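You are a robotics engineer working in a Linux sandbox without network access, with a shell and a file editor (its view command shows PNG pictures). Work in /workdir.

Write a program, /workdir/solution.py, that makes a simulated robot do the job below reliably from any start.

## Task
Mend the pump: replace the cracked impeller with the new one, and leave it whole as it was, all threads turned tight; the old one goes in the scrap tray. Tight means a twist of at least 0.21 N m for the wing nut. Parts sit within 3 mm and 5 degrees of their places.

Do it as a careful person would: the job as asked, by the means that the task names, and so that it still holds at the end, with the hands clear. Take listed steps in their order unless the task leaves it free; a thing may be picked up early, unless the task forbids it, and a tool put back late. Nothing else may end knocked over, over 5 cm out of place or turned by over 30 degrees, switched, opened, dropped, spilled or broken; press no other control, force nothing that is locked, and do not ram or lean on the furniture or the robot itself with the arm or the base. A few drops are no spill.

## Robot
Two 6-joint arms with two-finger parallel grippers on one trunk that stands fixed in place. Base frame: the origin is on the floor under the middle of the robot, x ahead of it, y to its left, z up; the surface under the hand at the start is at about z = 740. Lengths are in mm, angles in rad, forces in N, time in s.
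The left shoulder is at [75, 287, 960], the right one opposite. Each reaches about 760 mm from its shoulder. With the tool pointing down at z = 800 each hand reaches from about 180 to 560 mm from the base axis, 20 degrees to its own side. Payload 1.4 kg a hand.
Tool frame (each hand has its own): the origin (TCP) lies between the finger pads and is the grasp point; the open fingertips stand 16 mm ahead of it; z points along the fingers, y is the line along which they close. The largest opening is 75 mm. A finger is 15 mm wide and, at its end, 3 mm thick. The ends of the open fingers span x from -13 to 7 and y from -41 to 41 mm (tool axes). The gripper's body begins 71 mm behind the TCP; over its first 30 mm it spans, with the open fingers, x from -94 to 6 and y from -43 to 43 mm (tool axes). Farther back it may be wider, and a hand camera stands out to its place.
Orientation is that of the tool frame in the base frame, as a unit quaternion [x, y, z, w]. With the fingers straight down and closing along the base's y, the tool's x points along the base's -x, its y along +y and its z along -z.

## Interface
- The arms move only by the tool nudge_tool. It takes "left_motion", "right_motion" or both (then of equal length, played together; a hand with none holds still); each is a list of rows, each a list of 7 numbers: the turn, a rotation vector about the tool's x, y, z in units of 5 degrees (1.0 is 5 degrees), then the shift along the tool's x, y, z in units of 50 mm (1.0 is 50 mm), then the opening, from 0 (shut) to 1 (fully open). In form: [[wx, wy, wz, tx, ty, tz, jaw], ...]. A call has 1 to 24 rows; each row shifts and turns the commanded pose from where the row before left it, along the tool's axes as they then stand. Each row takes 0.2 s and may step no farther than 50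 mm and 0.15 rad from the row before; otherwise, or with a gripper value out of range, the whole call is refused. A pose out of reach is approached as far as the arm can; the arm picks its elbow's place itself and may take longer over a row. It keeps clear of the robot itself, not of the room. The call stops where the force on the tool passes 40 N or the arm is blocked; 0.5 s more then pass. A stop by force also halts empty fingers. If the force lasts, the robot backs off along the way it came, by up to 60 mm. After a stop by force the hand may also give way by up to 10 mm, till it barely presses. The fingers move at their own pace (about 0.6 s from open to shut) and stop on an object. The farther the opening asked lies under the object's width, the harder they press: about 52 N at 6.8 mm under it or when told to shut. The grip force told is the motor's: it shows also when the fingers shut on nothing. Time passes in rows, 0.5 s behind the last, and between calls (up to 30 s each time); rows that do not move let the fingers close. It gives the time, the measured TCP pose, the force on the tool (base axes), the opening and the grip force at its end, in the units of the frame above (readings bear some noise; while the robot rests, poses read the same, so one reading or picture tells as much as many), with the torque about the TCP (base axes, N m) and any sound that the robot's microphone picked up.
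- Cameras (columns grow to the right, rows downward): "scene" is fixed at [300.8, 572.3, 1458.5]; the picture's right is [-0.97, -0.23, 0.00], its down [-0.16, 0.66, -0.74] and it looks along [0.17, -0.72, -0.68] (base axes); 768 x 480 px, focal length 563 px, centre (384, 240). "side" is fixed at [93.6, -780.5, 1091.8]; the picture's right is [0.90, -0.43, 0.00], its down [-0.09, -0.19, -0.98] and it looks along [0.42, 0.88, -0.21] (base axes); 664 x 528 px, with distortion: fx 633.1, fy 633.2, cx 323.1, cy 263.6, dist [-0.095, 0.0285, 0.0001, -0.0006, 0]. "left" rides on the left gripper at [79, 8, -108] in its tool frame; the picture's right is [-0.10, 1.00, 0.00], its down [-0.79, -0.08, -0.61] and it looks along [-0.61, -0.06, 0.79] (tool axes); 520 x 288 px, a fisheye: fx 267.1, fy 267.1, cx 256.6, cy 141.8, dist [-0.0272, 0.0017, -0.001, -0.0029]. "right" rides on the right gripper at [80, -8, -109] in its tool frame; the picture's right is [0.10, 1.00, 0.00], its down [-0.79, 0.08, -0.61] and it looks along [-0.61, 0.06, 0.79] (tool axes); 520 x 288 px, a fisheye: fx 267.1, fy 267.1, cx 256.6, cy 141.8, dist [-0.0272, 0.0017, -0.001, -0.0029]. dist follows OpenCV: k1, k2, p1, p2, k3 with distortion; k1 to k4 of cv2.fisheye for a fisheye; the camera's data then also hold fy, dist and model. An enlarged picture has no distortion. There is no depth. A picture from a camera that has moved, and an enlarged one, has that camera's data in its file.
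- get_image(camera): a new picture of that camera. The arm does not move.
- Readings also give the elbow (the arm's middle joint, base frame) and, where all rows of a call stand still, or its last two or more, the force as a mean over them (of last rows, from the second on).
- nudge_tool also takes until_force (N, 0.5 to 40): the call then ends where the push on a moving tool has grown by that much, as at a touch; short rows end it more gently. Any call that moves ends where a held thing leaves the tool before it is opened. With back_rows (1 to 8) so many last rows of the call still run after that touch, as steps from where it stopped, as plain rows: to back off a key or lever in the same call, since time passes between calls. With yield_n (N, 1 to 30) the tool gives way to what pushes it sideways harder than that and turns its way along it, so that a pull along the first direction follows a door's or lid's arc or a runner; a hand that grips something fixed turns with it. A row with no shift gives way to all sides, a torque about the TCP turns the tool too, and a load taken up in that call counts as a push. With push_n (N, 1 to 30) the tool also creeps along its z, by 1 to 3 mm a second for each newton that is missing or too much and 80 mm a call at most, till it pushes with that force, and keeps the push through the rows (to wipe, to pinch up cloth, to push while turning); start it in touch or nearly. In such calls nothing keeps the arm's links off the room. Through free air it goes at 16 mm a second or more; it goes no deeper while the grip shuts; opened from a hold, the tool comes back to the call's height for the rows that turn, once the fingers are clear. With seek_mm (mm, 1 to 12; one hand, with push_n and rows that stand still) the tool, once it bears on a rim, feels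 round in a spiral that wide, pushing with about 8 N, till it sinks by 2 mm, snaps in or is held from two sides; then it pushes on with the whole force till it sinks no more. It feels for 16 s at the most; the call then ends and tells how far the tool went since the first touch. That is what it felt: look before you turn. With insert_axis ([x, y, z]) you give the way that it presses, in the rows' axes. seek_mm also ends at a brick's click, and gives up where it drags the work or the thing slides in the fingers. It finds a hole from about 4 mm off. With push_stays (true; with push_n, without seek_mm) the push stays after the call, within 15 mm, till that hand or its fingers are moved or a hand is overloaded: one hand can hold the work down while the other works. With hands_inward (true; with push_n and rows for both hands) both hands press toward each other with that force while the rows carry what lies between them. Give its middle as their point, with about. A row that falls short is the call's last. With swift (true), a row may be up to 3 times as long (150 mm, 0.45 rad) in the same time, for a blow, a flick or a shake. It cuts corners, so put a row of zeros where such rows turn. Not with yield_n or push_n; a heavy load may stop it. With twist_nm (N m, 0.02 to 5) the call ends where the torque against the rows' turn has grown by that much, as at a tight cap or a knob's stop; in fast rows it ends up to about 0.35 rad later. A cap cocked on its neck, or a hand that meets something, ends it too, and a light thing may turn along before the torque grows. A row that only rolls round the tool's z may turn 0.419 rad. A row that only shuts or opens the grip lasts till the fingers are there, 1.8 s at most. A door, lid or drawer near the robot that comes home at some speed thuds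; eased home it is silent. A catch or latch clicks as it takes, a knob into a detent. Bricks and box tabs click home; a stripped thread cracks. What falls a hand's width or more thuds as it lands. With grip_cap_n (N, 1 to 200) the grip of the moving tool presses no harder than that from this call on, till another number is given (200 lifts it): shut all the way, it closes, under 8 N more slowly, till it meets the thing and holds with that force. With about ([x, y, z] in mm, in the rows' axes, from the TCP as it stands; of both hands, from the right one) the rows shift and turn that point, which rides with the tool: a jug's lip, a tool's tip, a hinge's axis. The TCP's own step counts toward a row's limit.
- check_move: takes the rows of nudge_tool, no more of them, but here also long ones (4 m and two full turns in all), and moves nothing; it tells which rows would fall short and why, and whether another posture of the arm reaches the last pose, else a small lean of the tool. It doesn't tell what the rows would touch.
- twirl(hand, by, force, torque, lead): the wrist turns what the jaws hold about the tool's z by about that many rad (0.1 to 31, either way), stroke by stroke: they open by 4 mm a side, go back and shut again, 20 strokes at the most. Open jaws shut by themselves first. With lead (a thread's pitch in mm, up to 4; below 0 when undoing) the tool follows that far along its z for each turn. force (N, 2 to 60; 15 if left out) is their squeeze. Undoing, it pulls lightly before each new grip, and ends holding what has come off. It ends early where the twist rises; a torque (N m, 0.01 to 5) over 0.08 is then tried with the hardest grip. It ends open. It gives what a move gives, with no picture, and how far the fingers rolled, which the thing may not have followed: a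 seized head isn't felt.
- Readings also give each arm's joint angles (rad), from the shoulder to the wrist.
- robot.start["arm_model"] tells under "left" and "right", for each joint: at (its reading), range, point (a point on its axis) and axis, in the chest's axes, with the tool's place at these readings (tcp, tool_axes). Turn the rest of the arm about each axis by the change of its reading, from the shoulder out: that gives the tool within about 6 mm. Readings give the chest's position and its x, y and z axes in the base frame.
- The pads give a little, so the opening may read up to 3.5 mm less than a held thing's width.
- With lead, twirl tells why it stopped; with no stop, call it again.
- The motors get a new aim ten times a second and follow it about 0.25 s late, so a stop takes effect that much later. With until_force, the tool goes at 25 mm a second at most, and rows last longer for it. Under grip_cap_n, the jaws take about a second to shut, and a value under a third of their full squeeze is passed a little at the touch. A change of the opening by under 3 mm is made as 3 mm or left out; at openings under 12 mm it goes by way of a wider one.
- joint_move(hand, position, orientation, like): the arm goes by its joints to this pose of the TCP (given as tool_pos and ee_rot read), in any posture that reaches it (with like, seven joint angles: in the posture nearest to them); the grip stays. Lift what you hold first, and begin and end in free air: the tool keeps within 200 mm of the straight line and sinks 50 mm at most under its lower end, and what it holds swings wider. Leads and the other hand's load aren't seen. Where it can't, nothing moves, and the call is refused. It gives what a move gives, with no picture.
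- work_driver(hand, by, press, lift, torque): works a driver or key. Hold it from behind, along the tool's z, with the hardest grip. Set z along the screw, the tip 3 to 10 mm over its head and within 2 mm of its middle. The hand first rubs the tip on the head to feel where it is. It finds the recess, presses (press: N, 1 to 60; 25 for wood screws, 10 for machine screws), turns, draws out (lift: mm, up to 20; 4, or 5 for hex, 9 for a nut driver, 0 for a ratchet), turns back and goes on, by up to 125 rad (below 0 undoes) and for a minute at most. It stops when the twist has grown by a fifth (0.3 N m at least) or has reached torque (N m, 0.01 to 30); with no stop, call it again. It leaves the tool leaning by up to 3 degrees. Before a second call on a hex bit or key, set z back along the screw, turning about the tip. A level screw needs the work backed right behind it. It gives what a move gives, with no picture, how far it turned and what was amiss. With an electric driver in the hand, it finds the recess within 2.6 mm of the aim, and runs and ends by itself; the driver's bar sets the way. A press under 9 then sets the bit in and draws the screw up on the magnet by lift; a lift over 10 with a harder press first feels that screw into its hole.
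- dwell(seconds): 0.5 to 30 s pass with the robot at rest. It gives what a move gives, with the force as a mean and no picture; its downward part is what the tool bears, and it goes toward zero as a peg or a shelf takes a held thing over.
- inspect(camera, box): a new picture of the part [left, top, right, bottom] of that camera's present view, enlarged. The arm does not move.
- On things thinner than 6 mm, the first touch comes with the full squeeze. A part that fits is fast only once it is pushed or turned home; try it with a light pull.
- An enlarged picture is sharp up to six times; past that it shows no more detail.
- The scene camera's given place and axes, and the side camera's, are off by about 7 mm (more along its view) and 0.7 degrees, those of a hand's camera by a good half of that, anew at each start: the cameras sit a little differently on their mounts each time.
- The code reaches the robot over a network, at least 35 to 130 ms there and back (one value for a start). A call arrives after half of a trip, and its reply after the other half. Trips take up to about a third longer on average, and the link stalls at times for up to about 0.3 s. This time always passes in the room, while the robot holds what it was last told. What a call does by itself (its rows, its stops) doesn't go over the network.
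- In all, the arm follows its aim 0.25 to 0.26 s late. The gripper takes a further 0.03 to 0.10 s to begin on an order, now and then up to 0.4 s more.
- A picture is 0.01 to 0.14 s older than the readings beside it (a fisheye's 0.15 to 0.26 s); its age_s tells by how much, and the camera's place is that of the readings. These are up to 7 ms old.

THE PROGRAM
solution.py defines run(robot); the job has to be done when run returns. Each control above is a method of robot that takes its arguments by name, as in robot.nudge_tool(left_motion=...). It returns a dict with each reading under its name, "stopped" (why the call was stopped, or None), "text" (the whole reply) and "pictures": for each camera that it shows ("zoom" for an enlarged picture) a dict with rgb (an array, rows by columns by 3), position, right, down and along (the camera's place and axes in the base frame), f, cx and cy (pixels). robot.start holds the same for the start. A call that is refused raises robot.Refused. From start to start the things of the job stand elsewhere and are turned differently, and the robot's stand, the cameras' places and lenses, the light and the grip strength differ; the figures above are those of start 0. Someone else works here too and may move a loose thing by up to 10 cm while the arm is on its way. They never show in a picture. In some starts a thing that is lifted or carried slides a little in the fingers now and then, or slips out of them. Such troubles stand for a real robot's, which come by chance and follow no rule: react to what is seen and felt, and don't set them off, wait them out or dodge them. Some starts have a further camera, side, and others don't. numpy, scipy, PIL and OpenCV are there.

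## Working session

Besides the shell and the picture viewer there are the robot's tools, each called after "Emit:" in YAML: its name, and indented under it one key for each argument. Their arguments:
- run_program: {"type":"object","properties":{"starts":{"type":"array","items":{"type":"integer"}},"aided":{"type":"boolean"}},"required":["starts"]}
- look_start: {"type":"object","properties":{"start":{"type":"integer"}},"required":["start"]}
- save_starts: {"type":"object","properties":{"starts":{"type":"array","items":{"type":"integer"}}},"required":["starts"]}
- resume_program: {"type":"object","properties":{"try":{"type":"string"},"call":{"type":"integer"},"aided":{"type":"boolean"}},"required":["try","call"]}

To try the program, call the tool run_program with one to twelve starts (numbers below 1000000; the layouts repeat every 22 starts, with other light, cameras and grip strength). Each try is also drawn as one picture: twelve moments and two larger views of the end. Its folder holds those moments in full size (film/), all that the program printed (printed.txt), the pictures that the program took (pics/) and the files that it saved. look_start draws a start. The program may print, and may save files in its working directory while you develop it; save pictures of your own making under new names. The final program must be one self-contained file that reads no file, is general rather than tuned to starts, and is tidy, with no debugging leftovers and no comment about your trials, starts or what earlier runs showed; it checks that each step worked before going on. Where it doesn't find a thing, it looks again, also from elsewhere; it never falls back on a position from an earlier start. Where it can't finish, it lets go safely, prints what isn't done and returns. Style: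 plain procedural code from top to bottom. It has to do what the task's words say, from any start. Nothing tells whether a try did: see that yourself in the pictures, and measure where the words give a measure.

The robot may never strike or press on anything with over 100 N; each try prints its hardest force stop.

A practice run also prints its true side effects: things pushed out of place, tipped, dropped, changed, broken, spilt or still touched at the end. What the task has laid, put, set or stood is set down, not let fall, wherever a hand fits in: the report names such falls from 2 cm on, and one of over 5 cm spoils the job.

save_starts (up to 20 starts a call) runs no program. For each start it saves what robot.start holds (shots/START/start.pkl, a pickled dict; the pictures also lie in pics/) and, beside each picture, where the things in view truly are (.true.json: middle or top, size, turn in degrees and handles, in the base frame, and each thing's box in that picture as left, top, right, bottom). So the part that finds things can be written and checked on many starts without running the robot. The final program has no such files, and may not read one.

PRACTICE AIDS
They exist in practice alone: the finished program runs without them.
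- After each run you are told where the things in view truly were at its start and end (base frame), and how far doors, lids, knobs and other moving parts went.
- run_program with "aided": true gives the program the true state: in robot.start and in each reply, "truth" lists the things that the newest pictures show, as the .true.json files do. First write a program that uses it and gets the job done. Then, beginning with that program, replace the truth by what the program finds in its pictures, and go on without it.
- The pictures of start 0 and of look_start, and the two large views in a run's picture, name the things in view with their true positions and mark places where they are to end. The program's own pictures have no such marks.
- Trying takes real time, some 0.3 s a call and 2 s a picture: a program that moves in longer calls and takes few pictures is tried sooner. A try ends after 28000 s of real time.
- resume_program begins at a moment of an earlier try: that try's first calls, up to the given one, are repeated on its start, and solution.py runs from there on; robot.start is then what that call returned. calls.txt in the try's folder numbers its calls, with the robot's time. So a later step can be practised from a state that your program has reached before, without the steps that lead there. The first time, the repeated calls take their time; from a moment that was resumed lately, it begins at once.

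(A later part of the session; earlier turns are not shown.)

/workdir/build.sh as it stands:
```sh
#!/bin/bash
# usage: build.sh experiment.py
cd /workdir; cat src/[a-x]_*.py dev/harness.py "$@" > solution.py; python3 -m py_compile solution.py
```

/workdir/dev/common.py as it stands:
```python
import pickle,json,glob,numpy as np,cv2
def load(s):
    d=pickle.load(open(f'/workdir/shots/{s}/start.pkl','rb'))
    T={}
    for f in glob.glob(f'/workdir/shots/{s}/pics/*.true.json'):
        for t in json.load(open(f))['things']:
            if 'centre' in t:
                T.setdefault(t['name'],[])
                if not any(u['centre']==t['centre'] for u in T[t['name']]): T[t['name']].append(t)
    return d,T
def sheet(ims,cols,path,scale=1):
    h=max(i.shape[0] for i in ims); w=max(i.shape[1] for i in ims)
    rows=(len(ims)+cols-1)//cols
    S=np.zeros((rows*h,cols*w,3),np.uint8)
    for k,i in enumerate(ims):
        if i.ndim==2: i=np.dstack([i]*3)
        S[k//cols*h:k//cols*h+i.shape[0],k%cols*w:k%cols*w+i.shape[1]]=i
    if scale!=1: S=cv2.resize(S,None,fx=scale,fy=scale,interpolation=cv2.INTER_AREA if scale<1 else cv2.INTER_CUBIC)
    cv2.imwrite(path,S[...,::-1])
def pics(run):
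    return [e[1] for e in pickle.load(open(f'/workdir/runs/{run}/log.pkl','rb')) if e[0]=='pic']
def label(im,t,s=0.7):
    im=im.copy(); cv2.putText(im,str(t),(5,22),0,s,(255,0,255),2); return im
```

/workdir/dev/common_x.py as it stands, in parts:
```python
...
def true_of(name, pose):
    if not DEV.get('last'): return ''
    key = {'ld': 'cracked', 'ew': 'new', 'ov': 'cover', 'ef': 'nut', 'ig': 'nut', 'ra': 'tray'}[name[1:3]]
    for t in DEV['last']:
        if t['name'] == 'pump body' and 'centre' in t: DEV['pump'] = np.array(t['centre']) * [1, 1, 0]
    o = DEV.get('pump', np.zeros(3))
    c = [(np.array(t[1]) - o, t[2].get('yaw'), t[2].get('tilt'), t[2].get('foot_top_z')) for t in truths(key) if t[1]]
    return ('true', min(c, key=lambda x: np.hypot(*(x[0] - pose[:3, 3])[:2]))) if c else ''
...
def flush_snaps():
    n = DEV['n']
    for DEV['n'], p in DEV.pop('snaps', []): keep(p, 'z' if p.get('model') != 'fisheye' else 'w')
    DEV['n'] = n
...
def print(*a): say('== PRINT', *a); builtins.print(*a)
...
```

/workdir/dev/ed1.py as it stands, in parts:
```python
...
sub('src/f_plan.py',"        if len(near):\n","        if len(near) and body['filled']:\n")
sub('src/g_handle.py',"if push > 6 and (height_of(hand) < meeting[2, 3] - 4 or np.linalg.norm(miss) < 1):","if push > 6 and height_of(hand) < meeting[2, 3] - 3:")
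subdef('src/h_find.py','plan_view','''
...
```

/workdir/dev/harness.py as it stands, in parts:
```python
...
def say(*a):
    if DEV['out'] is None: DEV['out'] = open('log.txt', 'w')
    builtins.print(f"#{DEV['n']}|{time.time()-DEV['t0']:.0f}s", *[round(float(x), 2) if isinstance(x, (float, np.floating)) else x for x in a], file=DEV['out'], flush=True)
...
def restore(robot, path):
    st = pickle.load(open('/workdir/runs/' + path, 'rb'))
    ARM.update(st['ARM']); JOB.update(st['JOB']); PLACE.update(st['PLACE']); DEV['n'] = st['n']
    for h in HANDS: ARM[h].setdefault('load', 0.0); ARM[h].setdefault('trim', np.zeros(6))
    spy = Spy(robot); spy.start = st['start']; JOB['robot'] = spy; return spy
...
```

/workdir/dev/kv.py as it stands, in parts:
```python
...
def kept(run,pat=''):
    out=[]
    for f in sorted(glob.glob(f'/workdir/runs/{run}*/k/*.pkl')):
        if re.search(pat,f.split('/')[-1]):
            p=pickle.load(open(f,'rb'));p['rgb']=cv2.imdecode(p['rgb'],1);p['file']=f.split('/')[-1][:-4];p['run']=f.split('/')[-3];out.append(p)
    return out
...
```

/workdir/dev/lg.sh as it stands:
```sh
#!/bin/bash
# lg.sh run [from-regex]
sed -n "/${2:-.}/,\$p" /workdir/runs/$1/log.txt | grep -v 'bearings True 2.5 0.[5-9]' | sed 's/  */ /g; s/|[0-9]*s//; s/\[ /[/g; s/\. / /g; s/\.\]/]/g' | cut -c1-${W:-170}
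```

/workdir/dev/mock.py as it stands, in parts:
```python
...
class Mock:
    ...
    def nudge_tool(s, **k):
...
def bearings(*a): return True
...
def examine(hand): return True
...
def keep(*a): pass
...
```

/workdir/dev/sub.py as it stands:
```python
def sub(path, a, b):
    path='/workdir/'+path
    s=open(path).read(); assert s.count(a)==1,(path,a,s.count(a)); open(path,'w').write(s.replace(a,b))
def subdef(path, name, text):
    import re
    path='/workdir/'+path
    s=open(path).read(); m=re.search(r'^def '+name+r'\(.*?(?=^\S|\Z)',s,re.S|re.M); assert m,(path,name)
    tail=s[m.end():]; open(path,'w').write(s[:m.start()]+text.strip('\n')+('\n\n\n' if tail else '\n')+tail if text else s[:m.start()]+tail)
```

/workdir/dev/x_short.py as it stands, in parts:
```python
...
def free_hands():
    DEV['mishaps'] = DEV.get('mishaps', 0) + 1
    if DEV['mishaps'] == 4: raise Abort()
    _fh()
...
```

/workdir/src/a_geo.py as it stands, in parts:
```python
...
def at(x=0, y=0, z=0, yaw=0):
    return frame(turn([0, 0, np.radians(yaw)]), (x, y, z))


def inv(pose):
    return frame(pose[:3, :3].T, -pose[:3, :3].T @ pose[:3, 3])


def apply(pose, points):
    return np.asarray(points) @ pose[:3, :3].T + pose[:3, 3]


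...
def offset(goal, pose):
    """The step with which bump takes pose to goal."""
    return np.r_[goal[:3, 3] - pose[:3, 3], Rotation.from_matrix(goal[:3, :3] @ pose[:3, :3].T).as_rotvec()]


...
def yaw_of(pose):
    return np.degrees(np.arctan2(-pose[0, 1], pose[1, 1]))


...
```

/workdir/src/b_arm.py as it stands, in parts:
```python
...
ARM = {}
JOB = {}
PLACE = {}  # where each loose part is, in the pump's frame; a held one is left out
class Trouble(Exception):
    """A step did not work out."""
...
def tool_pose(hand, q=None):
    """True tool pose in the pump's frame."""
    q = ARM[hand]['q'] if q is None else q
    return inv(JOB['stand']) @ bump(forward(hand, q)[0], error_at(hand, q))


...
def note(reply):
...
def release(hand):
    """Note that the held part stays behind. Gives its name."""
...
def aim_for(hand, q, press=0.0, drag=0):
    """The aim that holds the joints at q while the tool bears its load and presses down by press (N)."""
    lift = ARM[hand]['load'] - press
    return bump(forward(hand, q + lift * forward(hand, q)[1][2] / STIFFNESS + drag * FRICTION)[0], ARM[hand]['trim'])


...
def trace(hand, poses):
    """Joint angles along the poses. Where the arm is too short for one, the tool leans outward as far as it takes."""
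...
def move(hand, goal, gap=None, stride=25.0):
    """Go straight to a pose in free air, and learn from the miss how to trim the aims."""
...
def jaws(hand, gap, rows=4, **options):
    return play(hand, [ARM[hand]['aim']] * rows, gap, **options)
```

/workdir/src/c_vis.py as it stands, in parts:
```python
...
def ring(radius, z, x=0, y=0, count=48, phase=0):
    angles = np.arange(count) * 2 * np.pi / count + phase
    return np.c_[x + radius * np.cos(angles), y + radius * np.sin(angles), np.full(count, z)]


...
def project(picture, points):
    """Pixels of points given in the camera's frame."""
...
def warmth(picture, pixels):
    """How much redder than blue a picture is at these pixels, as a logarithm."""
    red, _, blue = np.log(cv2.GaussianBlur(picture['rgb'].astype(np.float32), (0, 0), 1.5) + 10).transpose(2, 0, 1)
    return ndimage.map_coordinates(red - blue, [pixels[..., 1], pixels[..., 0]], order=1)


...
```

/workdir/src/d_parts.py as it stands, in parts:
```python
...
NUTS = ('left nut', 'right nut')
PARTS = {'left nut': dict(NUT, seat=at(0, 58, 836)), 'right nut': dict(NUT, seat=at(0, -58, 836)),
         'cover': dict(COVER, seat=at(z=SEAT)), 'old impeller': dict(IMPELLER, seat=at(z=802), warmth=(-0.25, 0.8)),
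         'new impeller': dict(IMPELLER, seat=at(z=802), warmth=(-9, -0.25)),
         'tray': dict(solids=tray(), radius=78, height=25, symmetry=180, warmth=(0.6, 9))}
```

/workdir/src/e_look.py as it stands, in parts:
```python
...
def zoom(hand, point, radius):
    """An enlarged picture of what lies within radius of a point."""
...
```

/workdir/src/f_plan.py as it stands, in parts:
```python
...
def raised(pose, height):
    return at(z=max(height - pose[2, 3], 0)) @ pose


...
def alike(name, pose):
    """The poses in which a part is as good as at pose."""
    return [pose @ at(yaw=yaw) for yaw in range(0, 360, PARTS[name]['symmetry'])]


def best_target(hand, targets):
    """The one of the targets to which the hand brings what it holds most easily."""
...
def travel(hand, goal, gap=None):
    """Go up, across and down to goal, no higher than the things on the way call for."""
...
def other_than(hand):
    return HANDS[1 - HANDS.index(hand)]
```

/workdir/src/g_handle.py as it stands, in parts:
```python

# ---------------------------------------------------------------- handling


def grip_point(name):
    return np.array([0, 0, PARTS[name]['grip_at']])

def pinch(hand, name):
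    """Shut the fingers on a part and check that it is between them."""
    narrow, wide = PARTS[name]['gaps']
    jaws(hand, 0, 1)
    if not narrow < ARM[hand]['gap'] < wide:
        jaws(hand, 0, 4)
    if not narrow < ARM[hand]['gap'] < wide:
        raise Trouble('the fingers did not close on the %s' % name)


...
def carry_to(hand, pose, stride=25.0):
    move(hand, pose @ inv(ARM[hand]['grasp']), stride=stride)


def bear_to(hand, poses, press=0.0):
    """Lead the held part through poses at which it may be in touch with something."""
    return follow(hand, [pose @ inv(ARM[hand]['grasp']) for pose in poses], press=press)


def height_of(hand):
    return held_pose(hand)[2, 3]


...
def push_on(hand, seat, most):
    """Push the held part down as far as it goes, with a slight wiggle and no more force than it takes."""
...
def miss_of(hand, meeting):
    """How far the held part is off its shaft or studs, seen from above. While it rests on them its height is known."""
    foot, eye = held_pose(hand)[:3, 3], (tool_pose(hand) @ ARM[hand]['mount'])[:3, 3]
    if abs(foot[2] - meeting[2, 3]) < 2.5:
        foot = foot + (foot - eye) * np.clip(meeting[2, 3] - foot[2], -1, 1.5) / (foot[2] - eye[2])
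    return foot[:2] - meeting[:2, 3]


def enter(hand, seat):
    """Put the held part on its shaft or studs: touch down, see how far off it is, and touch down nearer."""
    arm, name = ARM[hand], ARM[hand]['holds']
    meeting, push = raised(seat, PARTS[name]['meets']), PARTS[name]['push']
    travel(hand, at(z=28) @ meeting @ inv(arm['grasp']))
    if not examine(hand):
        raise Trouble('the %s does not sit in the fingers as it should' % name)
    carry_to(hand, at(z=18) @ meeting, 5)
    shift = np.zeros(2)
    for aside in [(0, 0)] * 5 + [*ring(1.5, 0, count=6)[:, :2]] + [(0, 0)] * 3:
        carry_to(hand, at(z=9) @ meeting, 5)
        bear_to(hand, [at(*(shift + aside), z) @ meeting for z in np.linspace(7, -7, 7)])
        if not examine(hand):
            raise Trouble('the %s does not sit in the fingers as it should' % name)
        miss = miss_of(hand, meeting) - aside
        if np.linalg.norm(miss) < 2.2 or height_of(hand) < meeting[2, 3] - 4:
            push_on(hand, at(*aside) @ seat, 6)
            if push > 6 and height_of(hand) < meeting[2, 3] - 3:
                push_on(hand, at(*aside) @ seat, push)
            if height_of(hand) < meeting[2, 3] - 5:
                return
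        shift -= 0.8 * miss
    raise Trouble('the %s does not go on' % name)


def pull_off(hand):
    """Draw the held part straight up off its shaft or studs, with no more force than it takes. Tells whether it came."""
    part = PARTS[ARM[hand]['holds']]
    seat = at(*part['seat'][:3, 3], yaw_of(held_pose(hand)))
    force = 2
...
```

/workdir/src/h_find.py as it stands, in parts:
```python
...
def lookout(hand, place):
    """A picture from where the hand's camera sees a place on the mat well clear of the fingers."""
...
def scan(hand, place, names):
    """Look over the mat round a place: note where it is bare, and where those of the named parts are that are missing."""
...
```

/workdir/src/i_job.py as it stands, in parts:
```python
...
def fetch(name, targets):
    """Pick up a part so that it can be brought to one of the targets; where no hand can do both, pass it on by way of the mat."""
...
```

Emit:
resume_program:
  try: "026_start18"
  call: 341
  aided: true

```text
start 18: the program ran to its end; ended at 892 s after 325 calls; force stops 0; side effects: none; picture: runs/027_start18/film.png
truly, at the start (base frame, mm): new impeller middle [511.0, 269.0, 774.0], turned 45.0 degrees; pump cover middle [455.0, 0.0, 843.0], turned -90.0 degrees; wing nut middle [455.0, 58.0, 846.0], turned -90.0 degrees; wing nut middle [455.0, -58.0, 846.0], turned -90.0 degrees; scrap tray top [525.0, -230.0, 756.0], turned -90.0 degrees; pump body middle [455.0, 0.0, 801.0], turned -90.0 degrees; pump work board middle [455.0, 0.0, 750.0], turned -90.0 degrees; scrap tray middle [525.0, -230.0, 764.0], turned -90.0 degrees
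truly, at the end (base frame, mm): new impeller middle [336.0, 45.0, 774.0], turned 13.0 degrees; pump cover middle [364.0, -224.0, 763.0], turned -111.0 degrees; wing nut middle [381.0, 117.0, 762.0], turned 56.0 degrees; wing nut middle [381.0, -122.0, 762.0], turned 114.0 degrees; cracked impeller middle [525.0, -229.0, 778.0], turned -90.0 degrees; scrap tray top [525.0, -230.0, 756.0], turned -90.0 degrees; pump body middle [455.0, 0.0, 801.0], turned -90.0 degrees; pump work board middle [455.0, 0.0, 750.0], turned -90.0 degrees; scrap tray middle [525.0, -230.0, 764.0], turned -90.0 degrees; lamp work board middle [450.0, 0.0, 516.0], turned -90.0 degrees
```

```bash
cd /workdir; r=$(ls runs | tail -1); W=200 dev/lg.sh $r | grep -E '==|!!|Error|line'
```

```text
#360 == cap 30 11.8 33.2 0.3
#363 == cap 20 12.2 22.9 0.28
#366 == cap 12 13.2 14.0 0.24
#369 == cap 8 13.4 11.4 0.22
#376 == hop 8 0 [0.87 0.21] [0 -1 855] 832.2 832.3 [1 -1 855] 17.0
#377 == full 16.8
#406 == cap 8 13.4 12.5 0.22
#413 == hop 8 0 [0.08 0.9 ] [0 0 854] 832.9 831.6 [0 0 854] 17.0
#414 == full 16.8
#444 == cap 5 13.9 8.6 0.2
#451 == hop 5 0 [0.13 -0.96] [1 -1 855] 832.8 832.6 [1 -1 855] 17.0
#452 == full 16.8
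#481 == cap 5 13.9 7.8 0.18
#488 == hop 5 0 [1.25 1.14] [0 0 855] 832.6 832.5 [0 0 855] 17.3
#489 == full 16.6
#519 == cap 12 13.2 13.8 0.24
#526 == hop 12 0 [1.77 -1.62] [2 -2 858] 837.3 835.2 [2 -2 858] 13.2
#532 == hop 12 1 [-2.78 2.66] [-3 2 858] 834.6 834.6 [-3 2 858] 13.2
#538 == hop 12 2 [0.69 -0.28] [0 0 856] 833.0 833.2 [0 0 856] 17.0
#539 == full 16.8
#568 == cap 12 13.2 13.9 0.24
#575 == hop 12 0 [0.63 -0.38] [0 -1 855] 832.3 832.5 [0 -1 855] 17.0
#576 == full 16.8
#606 == cap 8 13.4 11.9 0.22
#613 == hop 8 0 [0.27 -0.11] [0 0 855] 832.8 832.6 [0 0 855] 17.0
#614 == full 16.8
#645 == cap 5 14.2 7.4 0.18
#652 == hop 5 0 [0.23 -0.27] [0 0 855] 832.9 832.4 [0 0 855] 17.0
#653 == full 16.8
```

```bash
cd /workdir/dev; cat > ed2.py <<'E'
from sub import *
sub('src/g_handle.py',"""    jaws(hand, 0, 1)
    if not narrow""","""    jaws(hand, 0, 1, grip_cap_n=200)
    if not narrow""")
subdef('src/g_handle.py','enter','''
def enter(hand, seat):
    """Put the held part on its shaft or studs: touch down, see how far off it is, and touch down nearer."""
    arm, name = ARM[hand], ARM[hand]['holds']
    part = PARTS[name]
    meeting, rubber = raised(seat, part['meets']), len(part['squashes']) > 0
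    travel(hand, at(z=28) @ meeting @ inv(arm['grasp']))
    if rubber:
        jaws(hand, 0, 5, grip_cap_n=GENTLE)
    if not examine(hand):
        raise Trouble('the %s does not sit in the fingers as it should' % name)
    carry_to(hand, at(z=18) @ meeting, 5)
    shift = np.zeros(2)
    for aside in [(0, 0)] * 5 + [*ring(1.5, 0, count=6)[:, :2]] + [(0, 0)] * 3:
        carry_to(hand, at(z=9) @ meeting, 5)
        bear_to(hand, [at(*(shift + aside), z) @ meeting for z in np.linspace(7, -7, 7)])
        if not examine(hand):
            raise Trouble('the %s does not sit in the fingers as it should' % name)
        miss = miss_of(hand, meeting) - aside
        if np.linalg.norm(miss) < 2.2 or height_of(hand) < meeting[2, 3] - 4:
            push_on(hand, at(*aside) @ seat, 6)
            if rubber and height_of(hand) < meeting[2, 3] - 3:
                jaws(hand, 0, 3, grip_cap_n=200)
                push_on(hand, at(*aside) @ seat, part['push'])
            if height_of(hand) < meeting[2, 3] - 5:
                return
        shift -= 0.8 * miss
    raise Trouble('the %s does not go on' % name)
''')
sub('src/g_handle.py',"- handling\n\n","- handling\n\nGENTLE = 6  # N: a squeeze that leaves the bore of a rubber part round enough for its shaft\n\n")
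E
python3 ed2.py; cat > e14.py <<'E'
def drop(hand, name, dist, heading):
    arm = ARM[hand]; seat = best_target(hand, [at(yaw=y) @ PARTS[name]['seat'] if name not in NUTS else PARTS[name]['seat'] @ at(yaw=y) for y in range(0, 360, 60 if name != 'cover' else 180)])
    u = np.r_[np.cos(np.radians(heading)), np.sin(np.radians(heading)), 0]
    top = raised(seat, 868); inward = dist < 0; d = abs(dist)
    a, b = (d + 75, d - 50) if inward else (d - 75, d + 50)
    travel(hand, at(*(u * a)) @ top @ inv(arm['grasp']))
    poses = [arm['aim']] + [aim_for(hand, q) for q in trace(hand, [at(*(u * s)) @ top @ inv(arm['grasp']) for s in np.linspace(a, b, 6)[1:]])]
    steps = [offset(inv(p) @ q, np.eye(4)).round(8) for p, q in zip(poses, poses[1:])]
    rows = [[*(np.degrees(s[3:]) / 5).tolist(), *(s[:3] / 50).tolist(), 0 if i < 3 else .7] for i, s in enumerate(steps)]
    note(JOB['robot'].nudge_tool(**{hand + '_motion': rows})); arm.update(aim=poses[-1], jaw=.7); release(hand)
    move(hand, at(z=40) @ tool_pose(hand))
def run(robot):
    robot = restore(robot, '026_start18/cp_341.pkl'); rng = np.random.default_rng(SEED)
    try:
        for name in ORDER:
            for trial in range(3):
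                try: hand = fetch(name, alike(name, PARTS[name]['seat']))
                except Trouble: free_hands(); break
                heading = yaw_of(at(yaw=rng.uniform(90, 140) * rng.choice([-1, 1])))
                if name in NUTS: heading = np.sign(PARTS[name]['seat'][1, 3]) * rng.uniform(110, 150)
                dist = rng.uniform(10, 110 if name == 'cover' else 80 if 'imp' in name else 45) * rng.choice([-1, 1])
                drop(hand, name, dist, heading); last = PLACE.pop(name)
                p = lookout(hand, last[:2, 3] * .7); bearings([p], 4); t = true_of(name, last)
                if 'imp' in name and not t or name == 'cover' and not t: say('== unseen'); break
                c = t[1][0]; keep(zoom(hand, c, 1.4 * PARTS[name]['radius'] + 20), 'dz'); keep(p, 'dw')
                say('== drop', name, round(dist), round(heading), t[1])
                if t[1][2] > 12 or c[2] > 800:
                    for h, pl in ((other_than(hand), c[:2]), (hand, c[:2] + [100, 0])):
                        p = lookout(h, pl); bearings([p], 4); keep(zoom(h, c, 1.4 * PARTS[name]['radius'] + 20), 'dz'); keep(p, 'dw')
                    PLACE[name] = at(*c[:2], c[2] - PARTS[name]['height'] / 2); break
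                try: scan(hand, c[:2], [name])
                except Trouble: pass
                if name not in PLACE: say('== not found'); PLACE[name] = at(*c[:2], c[2] - PARTS[name]['height'] / 2); break
    except Exception:
        import traceback; say(traceback.format_exc())
    flush_snaps()
SEED = len(os.listdir('/workdir/runs')); ORDER = [['left nut', 'right nut', 'new impeller', 'cover'], ['cover', 'new impeller', 'right nut']][SEED % 2]
E
cd ..; ./build.sh dev/common_x.py dev/e14.py
```

```text
(no output)
```

Emit:
resume_program:
  try: "026_start18"
  call: 341
  aided: true

```text
start 18: the program ran to its end; ended at 582 s after 87 calls; force stops 0; side effects: none; picture: runs/028_start18/film.png
truly, at the start (base frame, mm): new impeller middle [511.0, 269.0, 774.0], turned 45.0 degrees; pump cover middle [455.0, 0.0, 843.0], turned -90.0 degrees; wing nut middle [455.0, 58.0, 846.0], turned -90.0 degrees; wing nut middle [455.0, -58.0, 846.0], turned -90.0 degrees; scrap tray top [525.0, -230.0, 756.0], turned -90.0 degrees; pump body middle [455.0, 0.0, 801.0], turned -90.0 degrees; pump work board middle [455.0, 0.0, 750.0], turned -90.0 degrees; scrap tray middle [525.0, -230.0, 764.0], turned -90.0 degrees
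truly, at the end (base frame, mm): new impeller middle [450.0, -10.0, 846.0], turned 16.0 degrees; pump cover middle [360.0, 10.0, 791.0], turned -122.0 degrees; wing nut middle [381.0, 117.0, 762.0], turned 56.0 degrees; wing nut middle [437.0, -98.0, 762.0], turned 149.0 degrees; cracked impeller middle [525.0, -229.0, 778.0], turned -90.0 degrees; scrap tray top [525.0, -230.0, 756.0], turned -90.0 degrees; pump body middle [455.0, 0.0, 801.0], turned -90.0 degrees; pump work board middle [455.0, 0.0, 750.0], turned -90.0 degrees; scrap tray middle [525.0, -230.0, 764.0], turned -90.0 degrees
```

Emit:
resume_program:
  try: "026_start18"
  call: 341
  aided: true

```text
start 18: the program ran to its end; ended at 647 s after 129 calls; force stops 0; side effects: seapump impeller on the floor; picture: runs/029_start18/film.png
truly, at the start (base frame, mm): new impeller middle [511.0, 269.0, 774.0], turned 45.0 degrees; pump cover middle [455.0, 0.0, 843.0], turned -90.0 degrees; wing nut middle [455.0, 58.0, 846.0], turned -90.0 degrees; wing nut middle [455.0, -58.0, 846.0], turned -90.0 degrees; scrap tray top [525.0, -230.0, 756.0], turned -90.0 degrees; pump body middle [455.0, 0.0, 801.0], turned -90.0 degrees; pump work board middle [455.0, 0.0, 750.0], turned -90.0 degrees; scrap tray middle [525.0, -230.0, 764.0], turned -90.0 degrees
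truly, at the end (base frame, mm): new impeller middle [1048.0, 48.0, 22.0], turned 41.0 degrees; pump cover middle [414.0, -59.0, 802.0], turned -49.0 degrees; wing nut middle [444.0, 93.0, 762.0], turned 24.0 degrees; wing nut middle [426.0, 106.0, 759.0], turned -180.0 degrees; cracked impeller middle [525.0, -229.0, 778.0], turned -90.0 degrees; scrap tray top [525.0, -230.0, 756.0], turned -90.0 degrees; pump body middle [455.0, 0.0, 801.0], turned -90.0 degrees; pump work board middle [455.0, 0.0, 750.0], turned -90.0 degrees; scrap tray middle [525.0, -230.0, 764.0], turned -90.0 degrees; pump leaflet middle [791.0, -45.0, 873.0], turned -77.0 degrees
```

```bash
cd /workdir; for r in $(ls runs | tail -2); do W=200 dev/lg.sh $r | grep -E '==|!!|Error|line'; done
```

```text
#359 == drop cover 22 119 (array([-95., 11., 791]), -123.0, 64, [730.0, 853.0])
#391 == drop new impeller -21 -109 (array([-5., -10., 846]), 16.0, 57, [803.0, 889.0])
#423 == drop right nut 43 -114 (array([-18., -98., 762]), 149.0, 0, [752.0, 773.0])
#428 !! fetch the right nut is out of reach
#428 == free hands
#361 == drop left nut -45 112 (array([-11., 93., 762]), 24.0, 0, [752.0, 773.0])
#387 == drop left nut 45 149 (array([-29., 106., 759]), -180.0, 90, [747.0, 771.0])
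#403 !! reach_for the right nut is not where it was
#403 == free hands
#426 == drop new impeller -58 110 (array([593., 48., 22]), 41.0, 180, [0.0, 44.0])
#458 == drop cover 88 -91 (array([-41., -59., 802]), -49.0, 71, [747.0, 856.0])
```

```bash
cd /workdir/dev; cat > v7.py <<'E'
from kv import *
P=kept('028_','_dz')+kept('029_','_dz')
print([p['file'] for p in P])
sheet([label(cv2.resize(p['rgb'],(300,300),interpolation=cv2.INTER_AREA),p['run'][:3]+' '+p['file'][:4],.5) for p in P],6,'/tmp/a.png')
E
python3 v7.py;  W=200 ./lg.sh 029_start18 '== drop left nut 45' | grep -B6 -A3 '!!'
```

```text
['0359_dz', '0365_dz', '0371_dz', '0391_dz', '0397_dz', '0403_dz', '0423_dz', '0361_dz', '0387_dz', '0393_dz', '0399_dz', '0426_dz', '0432_dz', '0438_dz', '0458_dz', '0464_dz', '0470_dz']
#395 travel left [-173.7 383.9 991.4] yaw -2.7 tilt 0.5 err [1.5 -0.3 1.4] 74.9
#397 travel right [-87.4 -20.8 964.3] yaw 38.7 tilt 25.7 err [-1.5 -1.1 -0.7] 74.9
#398 bearings True 4 0.8 [0.22 0.91 0.16 -0.24 -0.14 -0.13]
#399 way right nut right [3.7 -0 21.7] yaw 180.0 tilt 15.0
#401 travel right [-79.3 -124.7 828.6] yaw 24.6 tilt 15.6 err [0.1 0.6 0.5] 45.8
#403 spot right nut False 1 0.0 [-75.9 -123.6 751.4] yaw -155.3 tilt 0.4 [0 0 0 -0 0 -0] ('true', (array([-11., 93., 762]), 24.0, 0, [752.0, 773.0]))
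#403 !! reach_for the right nut is not where it was
#403 [-78.4 -125.2 829.3] yaw 24.7 tilt 15.8 F [0.71 0.17 -0.7 ] T [0 0.01 0.02] gap 45.8 0.0
#403 == free hands
#406 way new impeller left [-3.2 1.9 49.2] yaw -30.0 tilt 15.0
```

View /tmp/a.png

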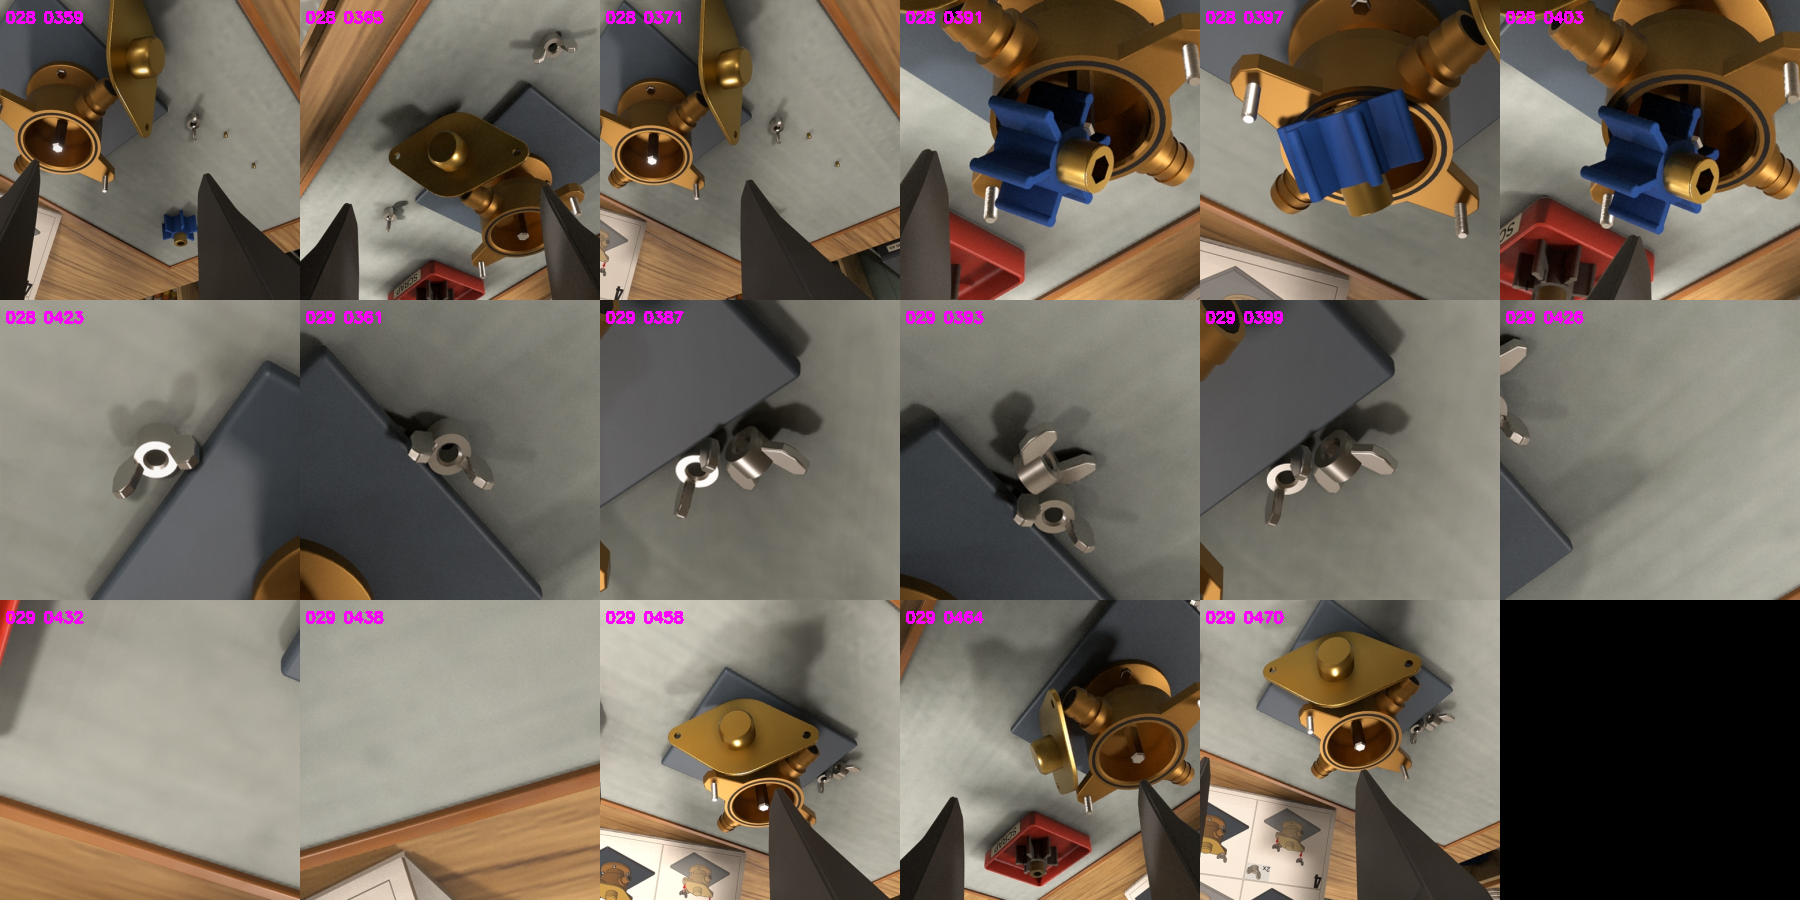

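```bash
cd /workdir; W=220 dev/lg.sh 029_start18 | sed '/== drop left nut 45/q' | grep -v 'bearings True'
```

```text
#341 way left nut left [3.7 -0 21.7] yaw 180.0 tilt 15.0
#343 travel right [-208.1 -354.5 989.8] yaw -2.3 tilt 0.4 err [0.8 0.5 -0.2] 31.9
#345 travel left [-81.1 120.2 827.9] yaw -33.6 tilt 15.0 err [-1 -0.4 -1.2] 45.8
#347 spot left nut True 1 0.57 [-76.2 119.1 753 ] yaw 146.0 tilt 0.2 [0.8 0.7 0.7 0 0 -0.2] ('true', (array([-74., 117., 762]), 56.0, 0, [752.0, 773.0]))
#350 spot left nut True 1 0.63 [-76.4 120.2 753.4] yaw 146.1 tilt 0.2 [-0.3 1.1 0.4 0.1 -0 0.1] ('true', (array([-74., 117., 762]), 56.0, 0, [752.0, 773.0]))
#353 pinch left nut [-80.5 123.3 774.9] yaw -34.0 tilt 15.2 F [1.86 -0.99 -0.4 ] T [0.06 0.07 0 ] gap 30.7 49.8
#355 travel left [-46.5 173.1 888.6] yaw -60.0 tilt 15.0 err [1.2 -0.1 -0.9] 30.7
#356 nudge_tool left 5 t 475.3 [458.2, 56.7, 891.8] F [-7.1, 4.9, -2.1] T [-0.05, -0.08, 0.0] gap 52.8 0.0 ['heard: thud']
#359 travel left [-83.3 103.2 966 ] yaw -36.7 tilt 16.1 err [1.2 0.1 1 ] 74.9
#361 == drop left nut -45 112 (array([-11., 93., 762]), 24.0, 0, [752.0, 773.0])
#363 travel left [-106.3 151.8 965.8] yaw -32.1 tilt 16.2 err [-2.1 0.3 0.8] 74.9
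#365 recognise r 17 [112 -121] 0.15 [90.3 -122.8 746.1] yaw 146.8 tilt 1.2
#366 recognise r 17 [4 -229] 0.31 [22.5 -217.1 751.2] yaw 169.7 tilt 1.4
#367 recognise r 17 [-72 -97] 0.49 [-76.7 -115.8 756.8] yaw 24.6 tilt 0.6
#367 plausible left nut True 0.18
#367 way left nut right [-4.8 0 21 ] yaw -0.0 tilt 25.0
#369 travel left [-174.3 383.5 990.1] yaw -2.8 tilt 0.3 err [0.9 -0.7 0.1] 74.9
#371 travel right [-80.9 -118.8 833.4] yaw 24.3 tilt 24.7 err [0.1 -1.1 0.6] 45.8
#373 spot left nut True 1 0.5 [-75.9 -124.7 754.8] yaw 24.4 tilt 0.6 [0.8 -8.9 -2 -0 0.1 -0.2] ('true', (array([-74., -122., 762]), 114.0, 0, [752.0, 773.0]))
#376 spot left nut True 1 0.61 [-77.7 -124 752.6] yaw 23.7 tilt 0.5 [-1.8 0.7 -2.1 0.1 0 -0.6] ('true', (array([-74., -122., 762]), 114.0, 0, [752.0, 773.0]))
#379 pinch left nut [-82.1 -126 774.1] yaw 23.7 tilt 24.6 F [-0.93 -0.56 -0.4 ] T [0.08 -0.06 -0.04] gap 30.7 50.1
#381 travel right [25.4 35 888.4] yaw 59.5 tilt 24.7 err [2 -3 -1] 30.7
#382 nudge_tool right 5 t 510.3 [373.6, 104.7, 883.4] F [3.5, 3.7, 0.9] T [0.01, 0.07, 0.05] gap 52.8 0.0 ['heard: thud']
#385 travel right [-136.7 -2.2 964.9] yaw 45.4 tilt 16.1 err [-1.4 1.6 -0.1] 74.9
#387 == drop left nut 45 149 (array([-29., 106., 759]), -180.0, 90, [747.0, 771.0])
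```

```bash
cd /workdir/dev; cat > v8.py <<'E'
from kv import *
P=kept('026_start13','0359_|0358_')+kept('026_start17','004[0-4]_')
print([p['file'] for p in P])
ims=[]
for p in P:
    ims.append(label(cv2.resize(p['rgb'],(520,288)) if p['file'][-1]=='w' else cv2.resize(p['rgb'],(288,288)),p['file']))
sheet(ims,3,'/tmp/a.png')
for s in (7,9,10,11,12,13,16,17,18,19,20,21):
    o=[]
    for p in kept(f'026_start{s}','00[23]._w')[-1:]+kept(f'026_start{s}','004._w')[-1:]:
        o.append(warmth(p,project(p,apply(inv(p['pose']),[[-50,-60,761],[-50,60,761],[-100,0,752],[-10,30,836],[-50,0,825]]))))
    print(s,*o)
E
python3 v8.py; grep -E 'recognise|plausible' ../runs/026_start17/log.txt | head -12 | sed 's/  */ /g'
```

```text
['0358_w', '0359_z', '0041_w', '0044_w']
7 [-0.05  0.12  0.12  0.09  1.3 ] [0.   0.   0.   0.41 0.  ]
9 [-0.09 -0.02  0.1   0.67  0.44] [-0.01  0.    0.    1.13  1.2 ]
10 [0.1  0.08 0.11 1.5  1.04] [0.   0.   0.   0.38 0.  ]
11 [0.06 0.15 0.27 0.72 1.22] [0.06 0.1  0.26 1.07 1.06]
12 [-0.05  0.21  0.08  1.15  0.97] [-0.14 -0.08  0.06  0.8   0.84]
13 [ 0.07 -0.12  0.07  0.98  1.07] [0.05 0.   0.   1.12 1.08]
16 [0.05 0.25 0.22 0.4  0.23] [-0.    0.11  0.22  1.02  0.99]
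17 [-0.11 -0.03  0.11  0.41  1.03] [0.   0.   0.   1.13 1.11]
18 [-0.11 -0.01  0.1   0.5   1.08] [-0.11 -0.04  0.1   0.89  0.91]
19 [-0.08 -0.16  0.05  0.98  0.96] [-0.09 -0.11  0.05  0.89  0.73]
20 [-0.08 -0.11  0.1   1.    0.91] [-0.06  0.    0.15  0.94  0.93]
21 [-0.15 -0.18 -0.03  0.07  0.94] [0.   0.   0.   0.37 0.  ]
#21|30s recognise r 95 [0. 0.] 0.63 [ 27.3 3.9 747.4] yaw -0.8 tilt 1.4
#21|32s recognise r 95 [-30. -20.] 0.63 [ 27.5 3.7 747. ] yaw -0.9 tilt 1.3
#26|40s recognise r 29 [ 31. -161.] 0.04 [ 50.8 -153.6 753.3] yaw -3.9 tilt 0.6
#30|47s recognise r 78 [-21. 255.] 0.21 [ 15.8 332.6 756.5] yaw 90.1 tilt 0.3
#31|48s recognise r 78 [ 20. -164.] 0.46 [ 81.5 -206.3 752.5] yaw 87.9 tilt 0.7
#31|48s plausible tray True 0.9
#32|50s recognise r 29 [-25. 252.] 0.75 [-23.5 252.1 751.6] yaw 12.6 tilt 0.4
#32|50s plausible new impeller True -0.95
#37|61s recognise r 95 [0. 0.] 0.57 [ 5. 9.6 758.1] yaw -0.6 tilt 1.1
#37|62s recognise r 95 [ 7. 13.] 0.56 [ 5.2 9.4 757.9] yaw -0.7 tilt 0.7
#37|62s recognise r 95 [ 76. -204.] 0.2 [ 41.6 -195.1 754.7] yaw 60.1 tilt 1.2
#50|90s recognise r 17 [ 0. 58.] 0.62 [ -0. 58.2 836.2] yaw -0.4 tilt 0.7
```

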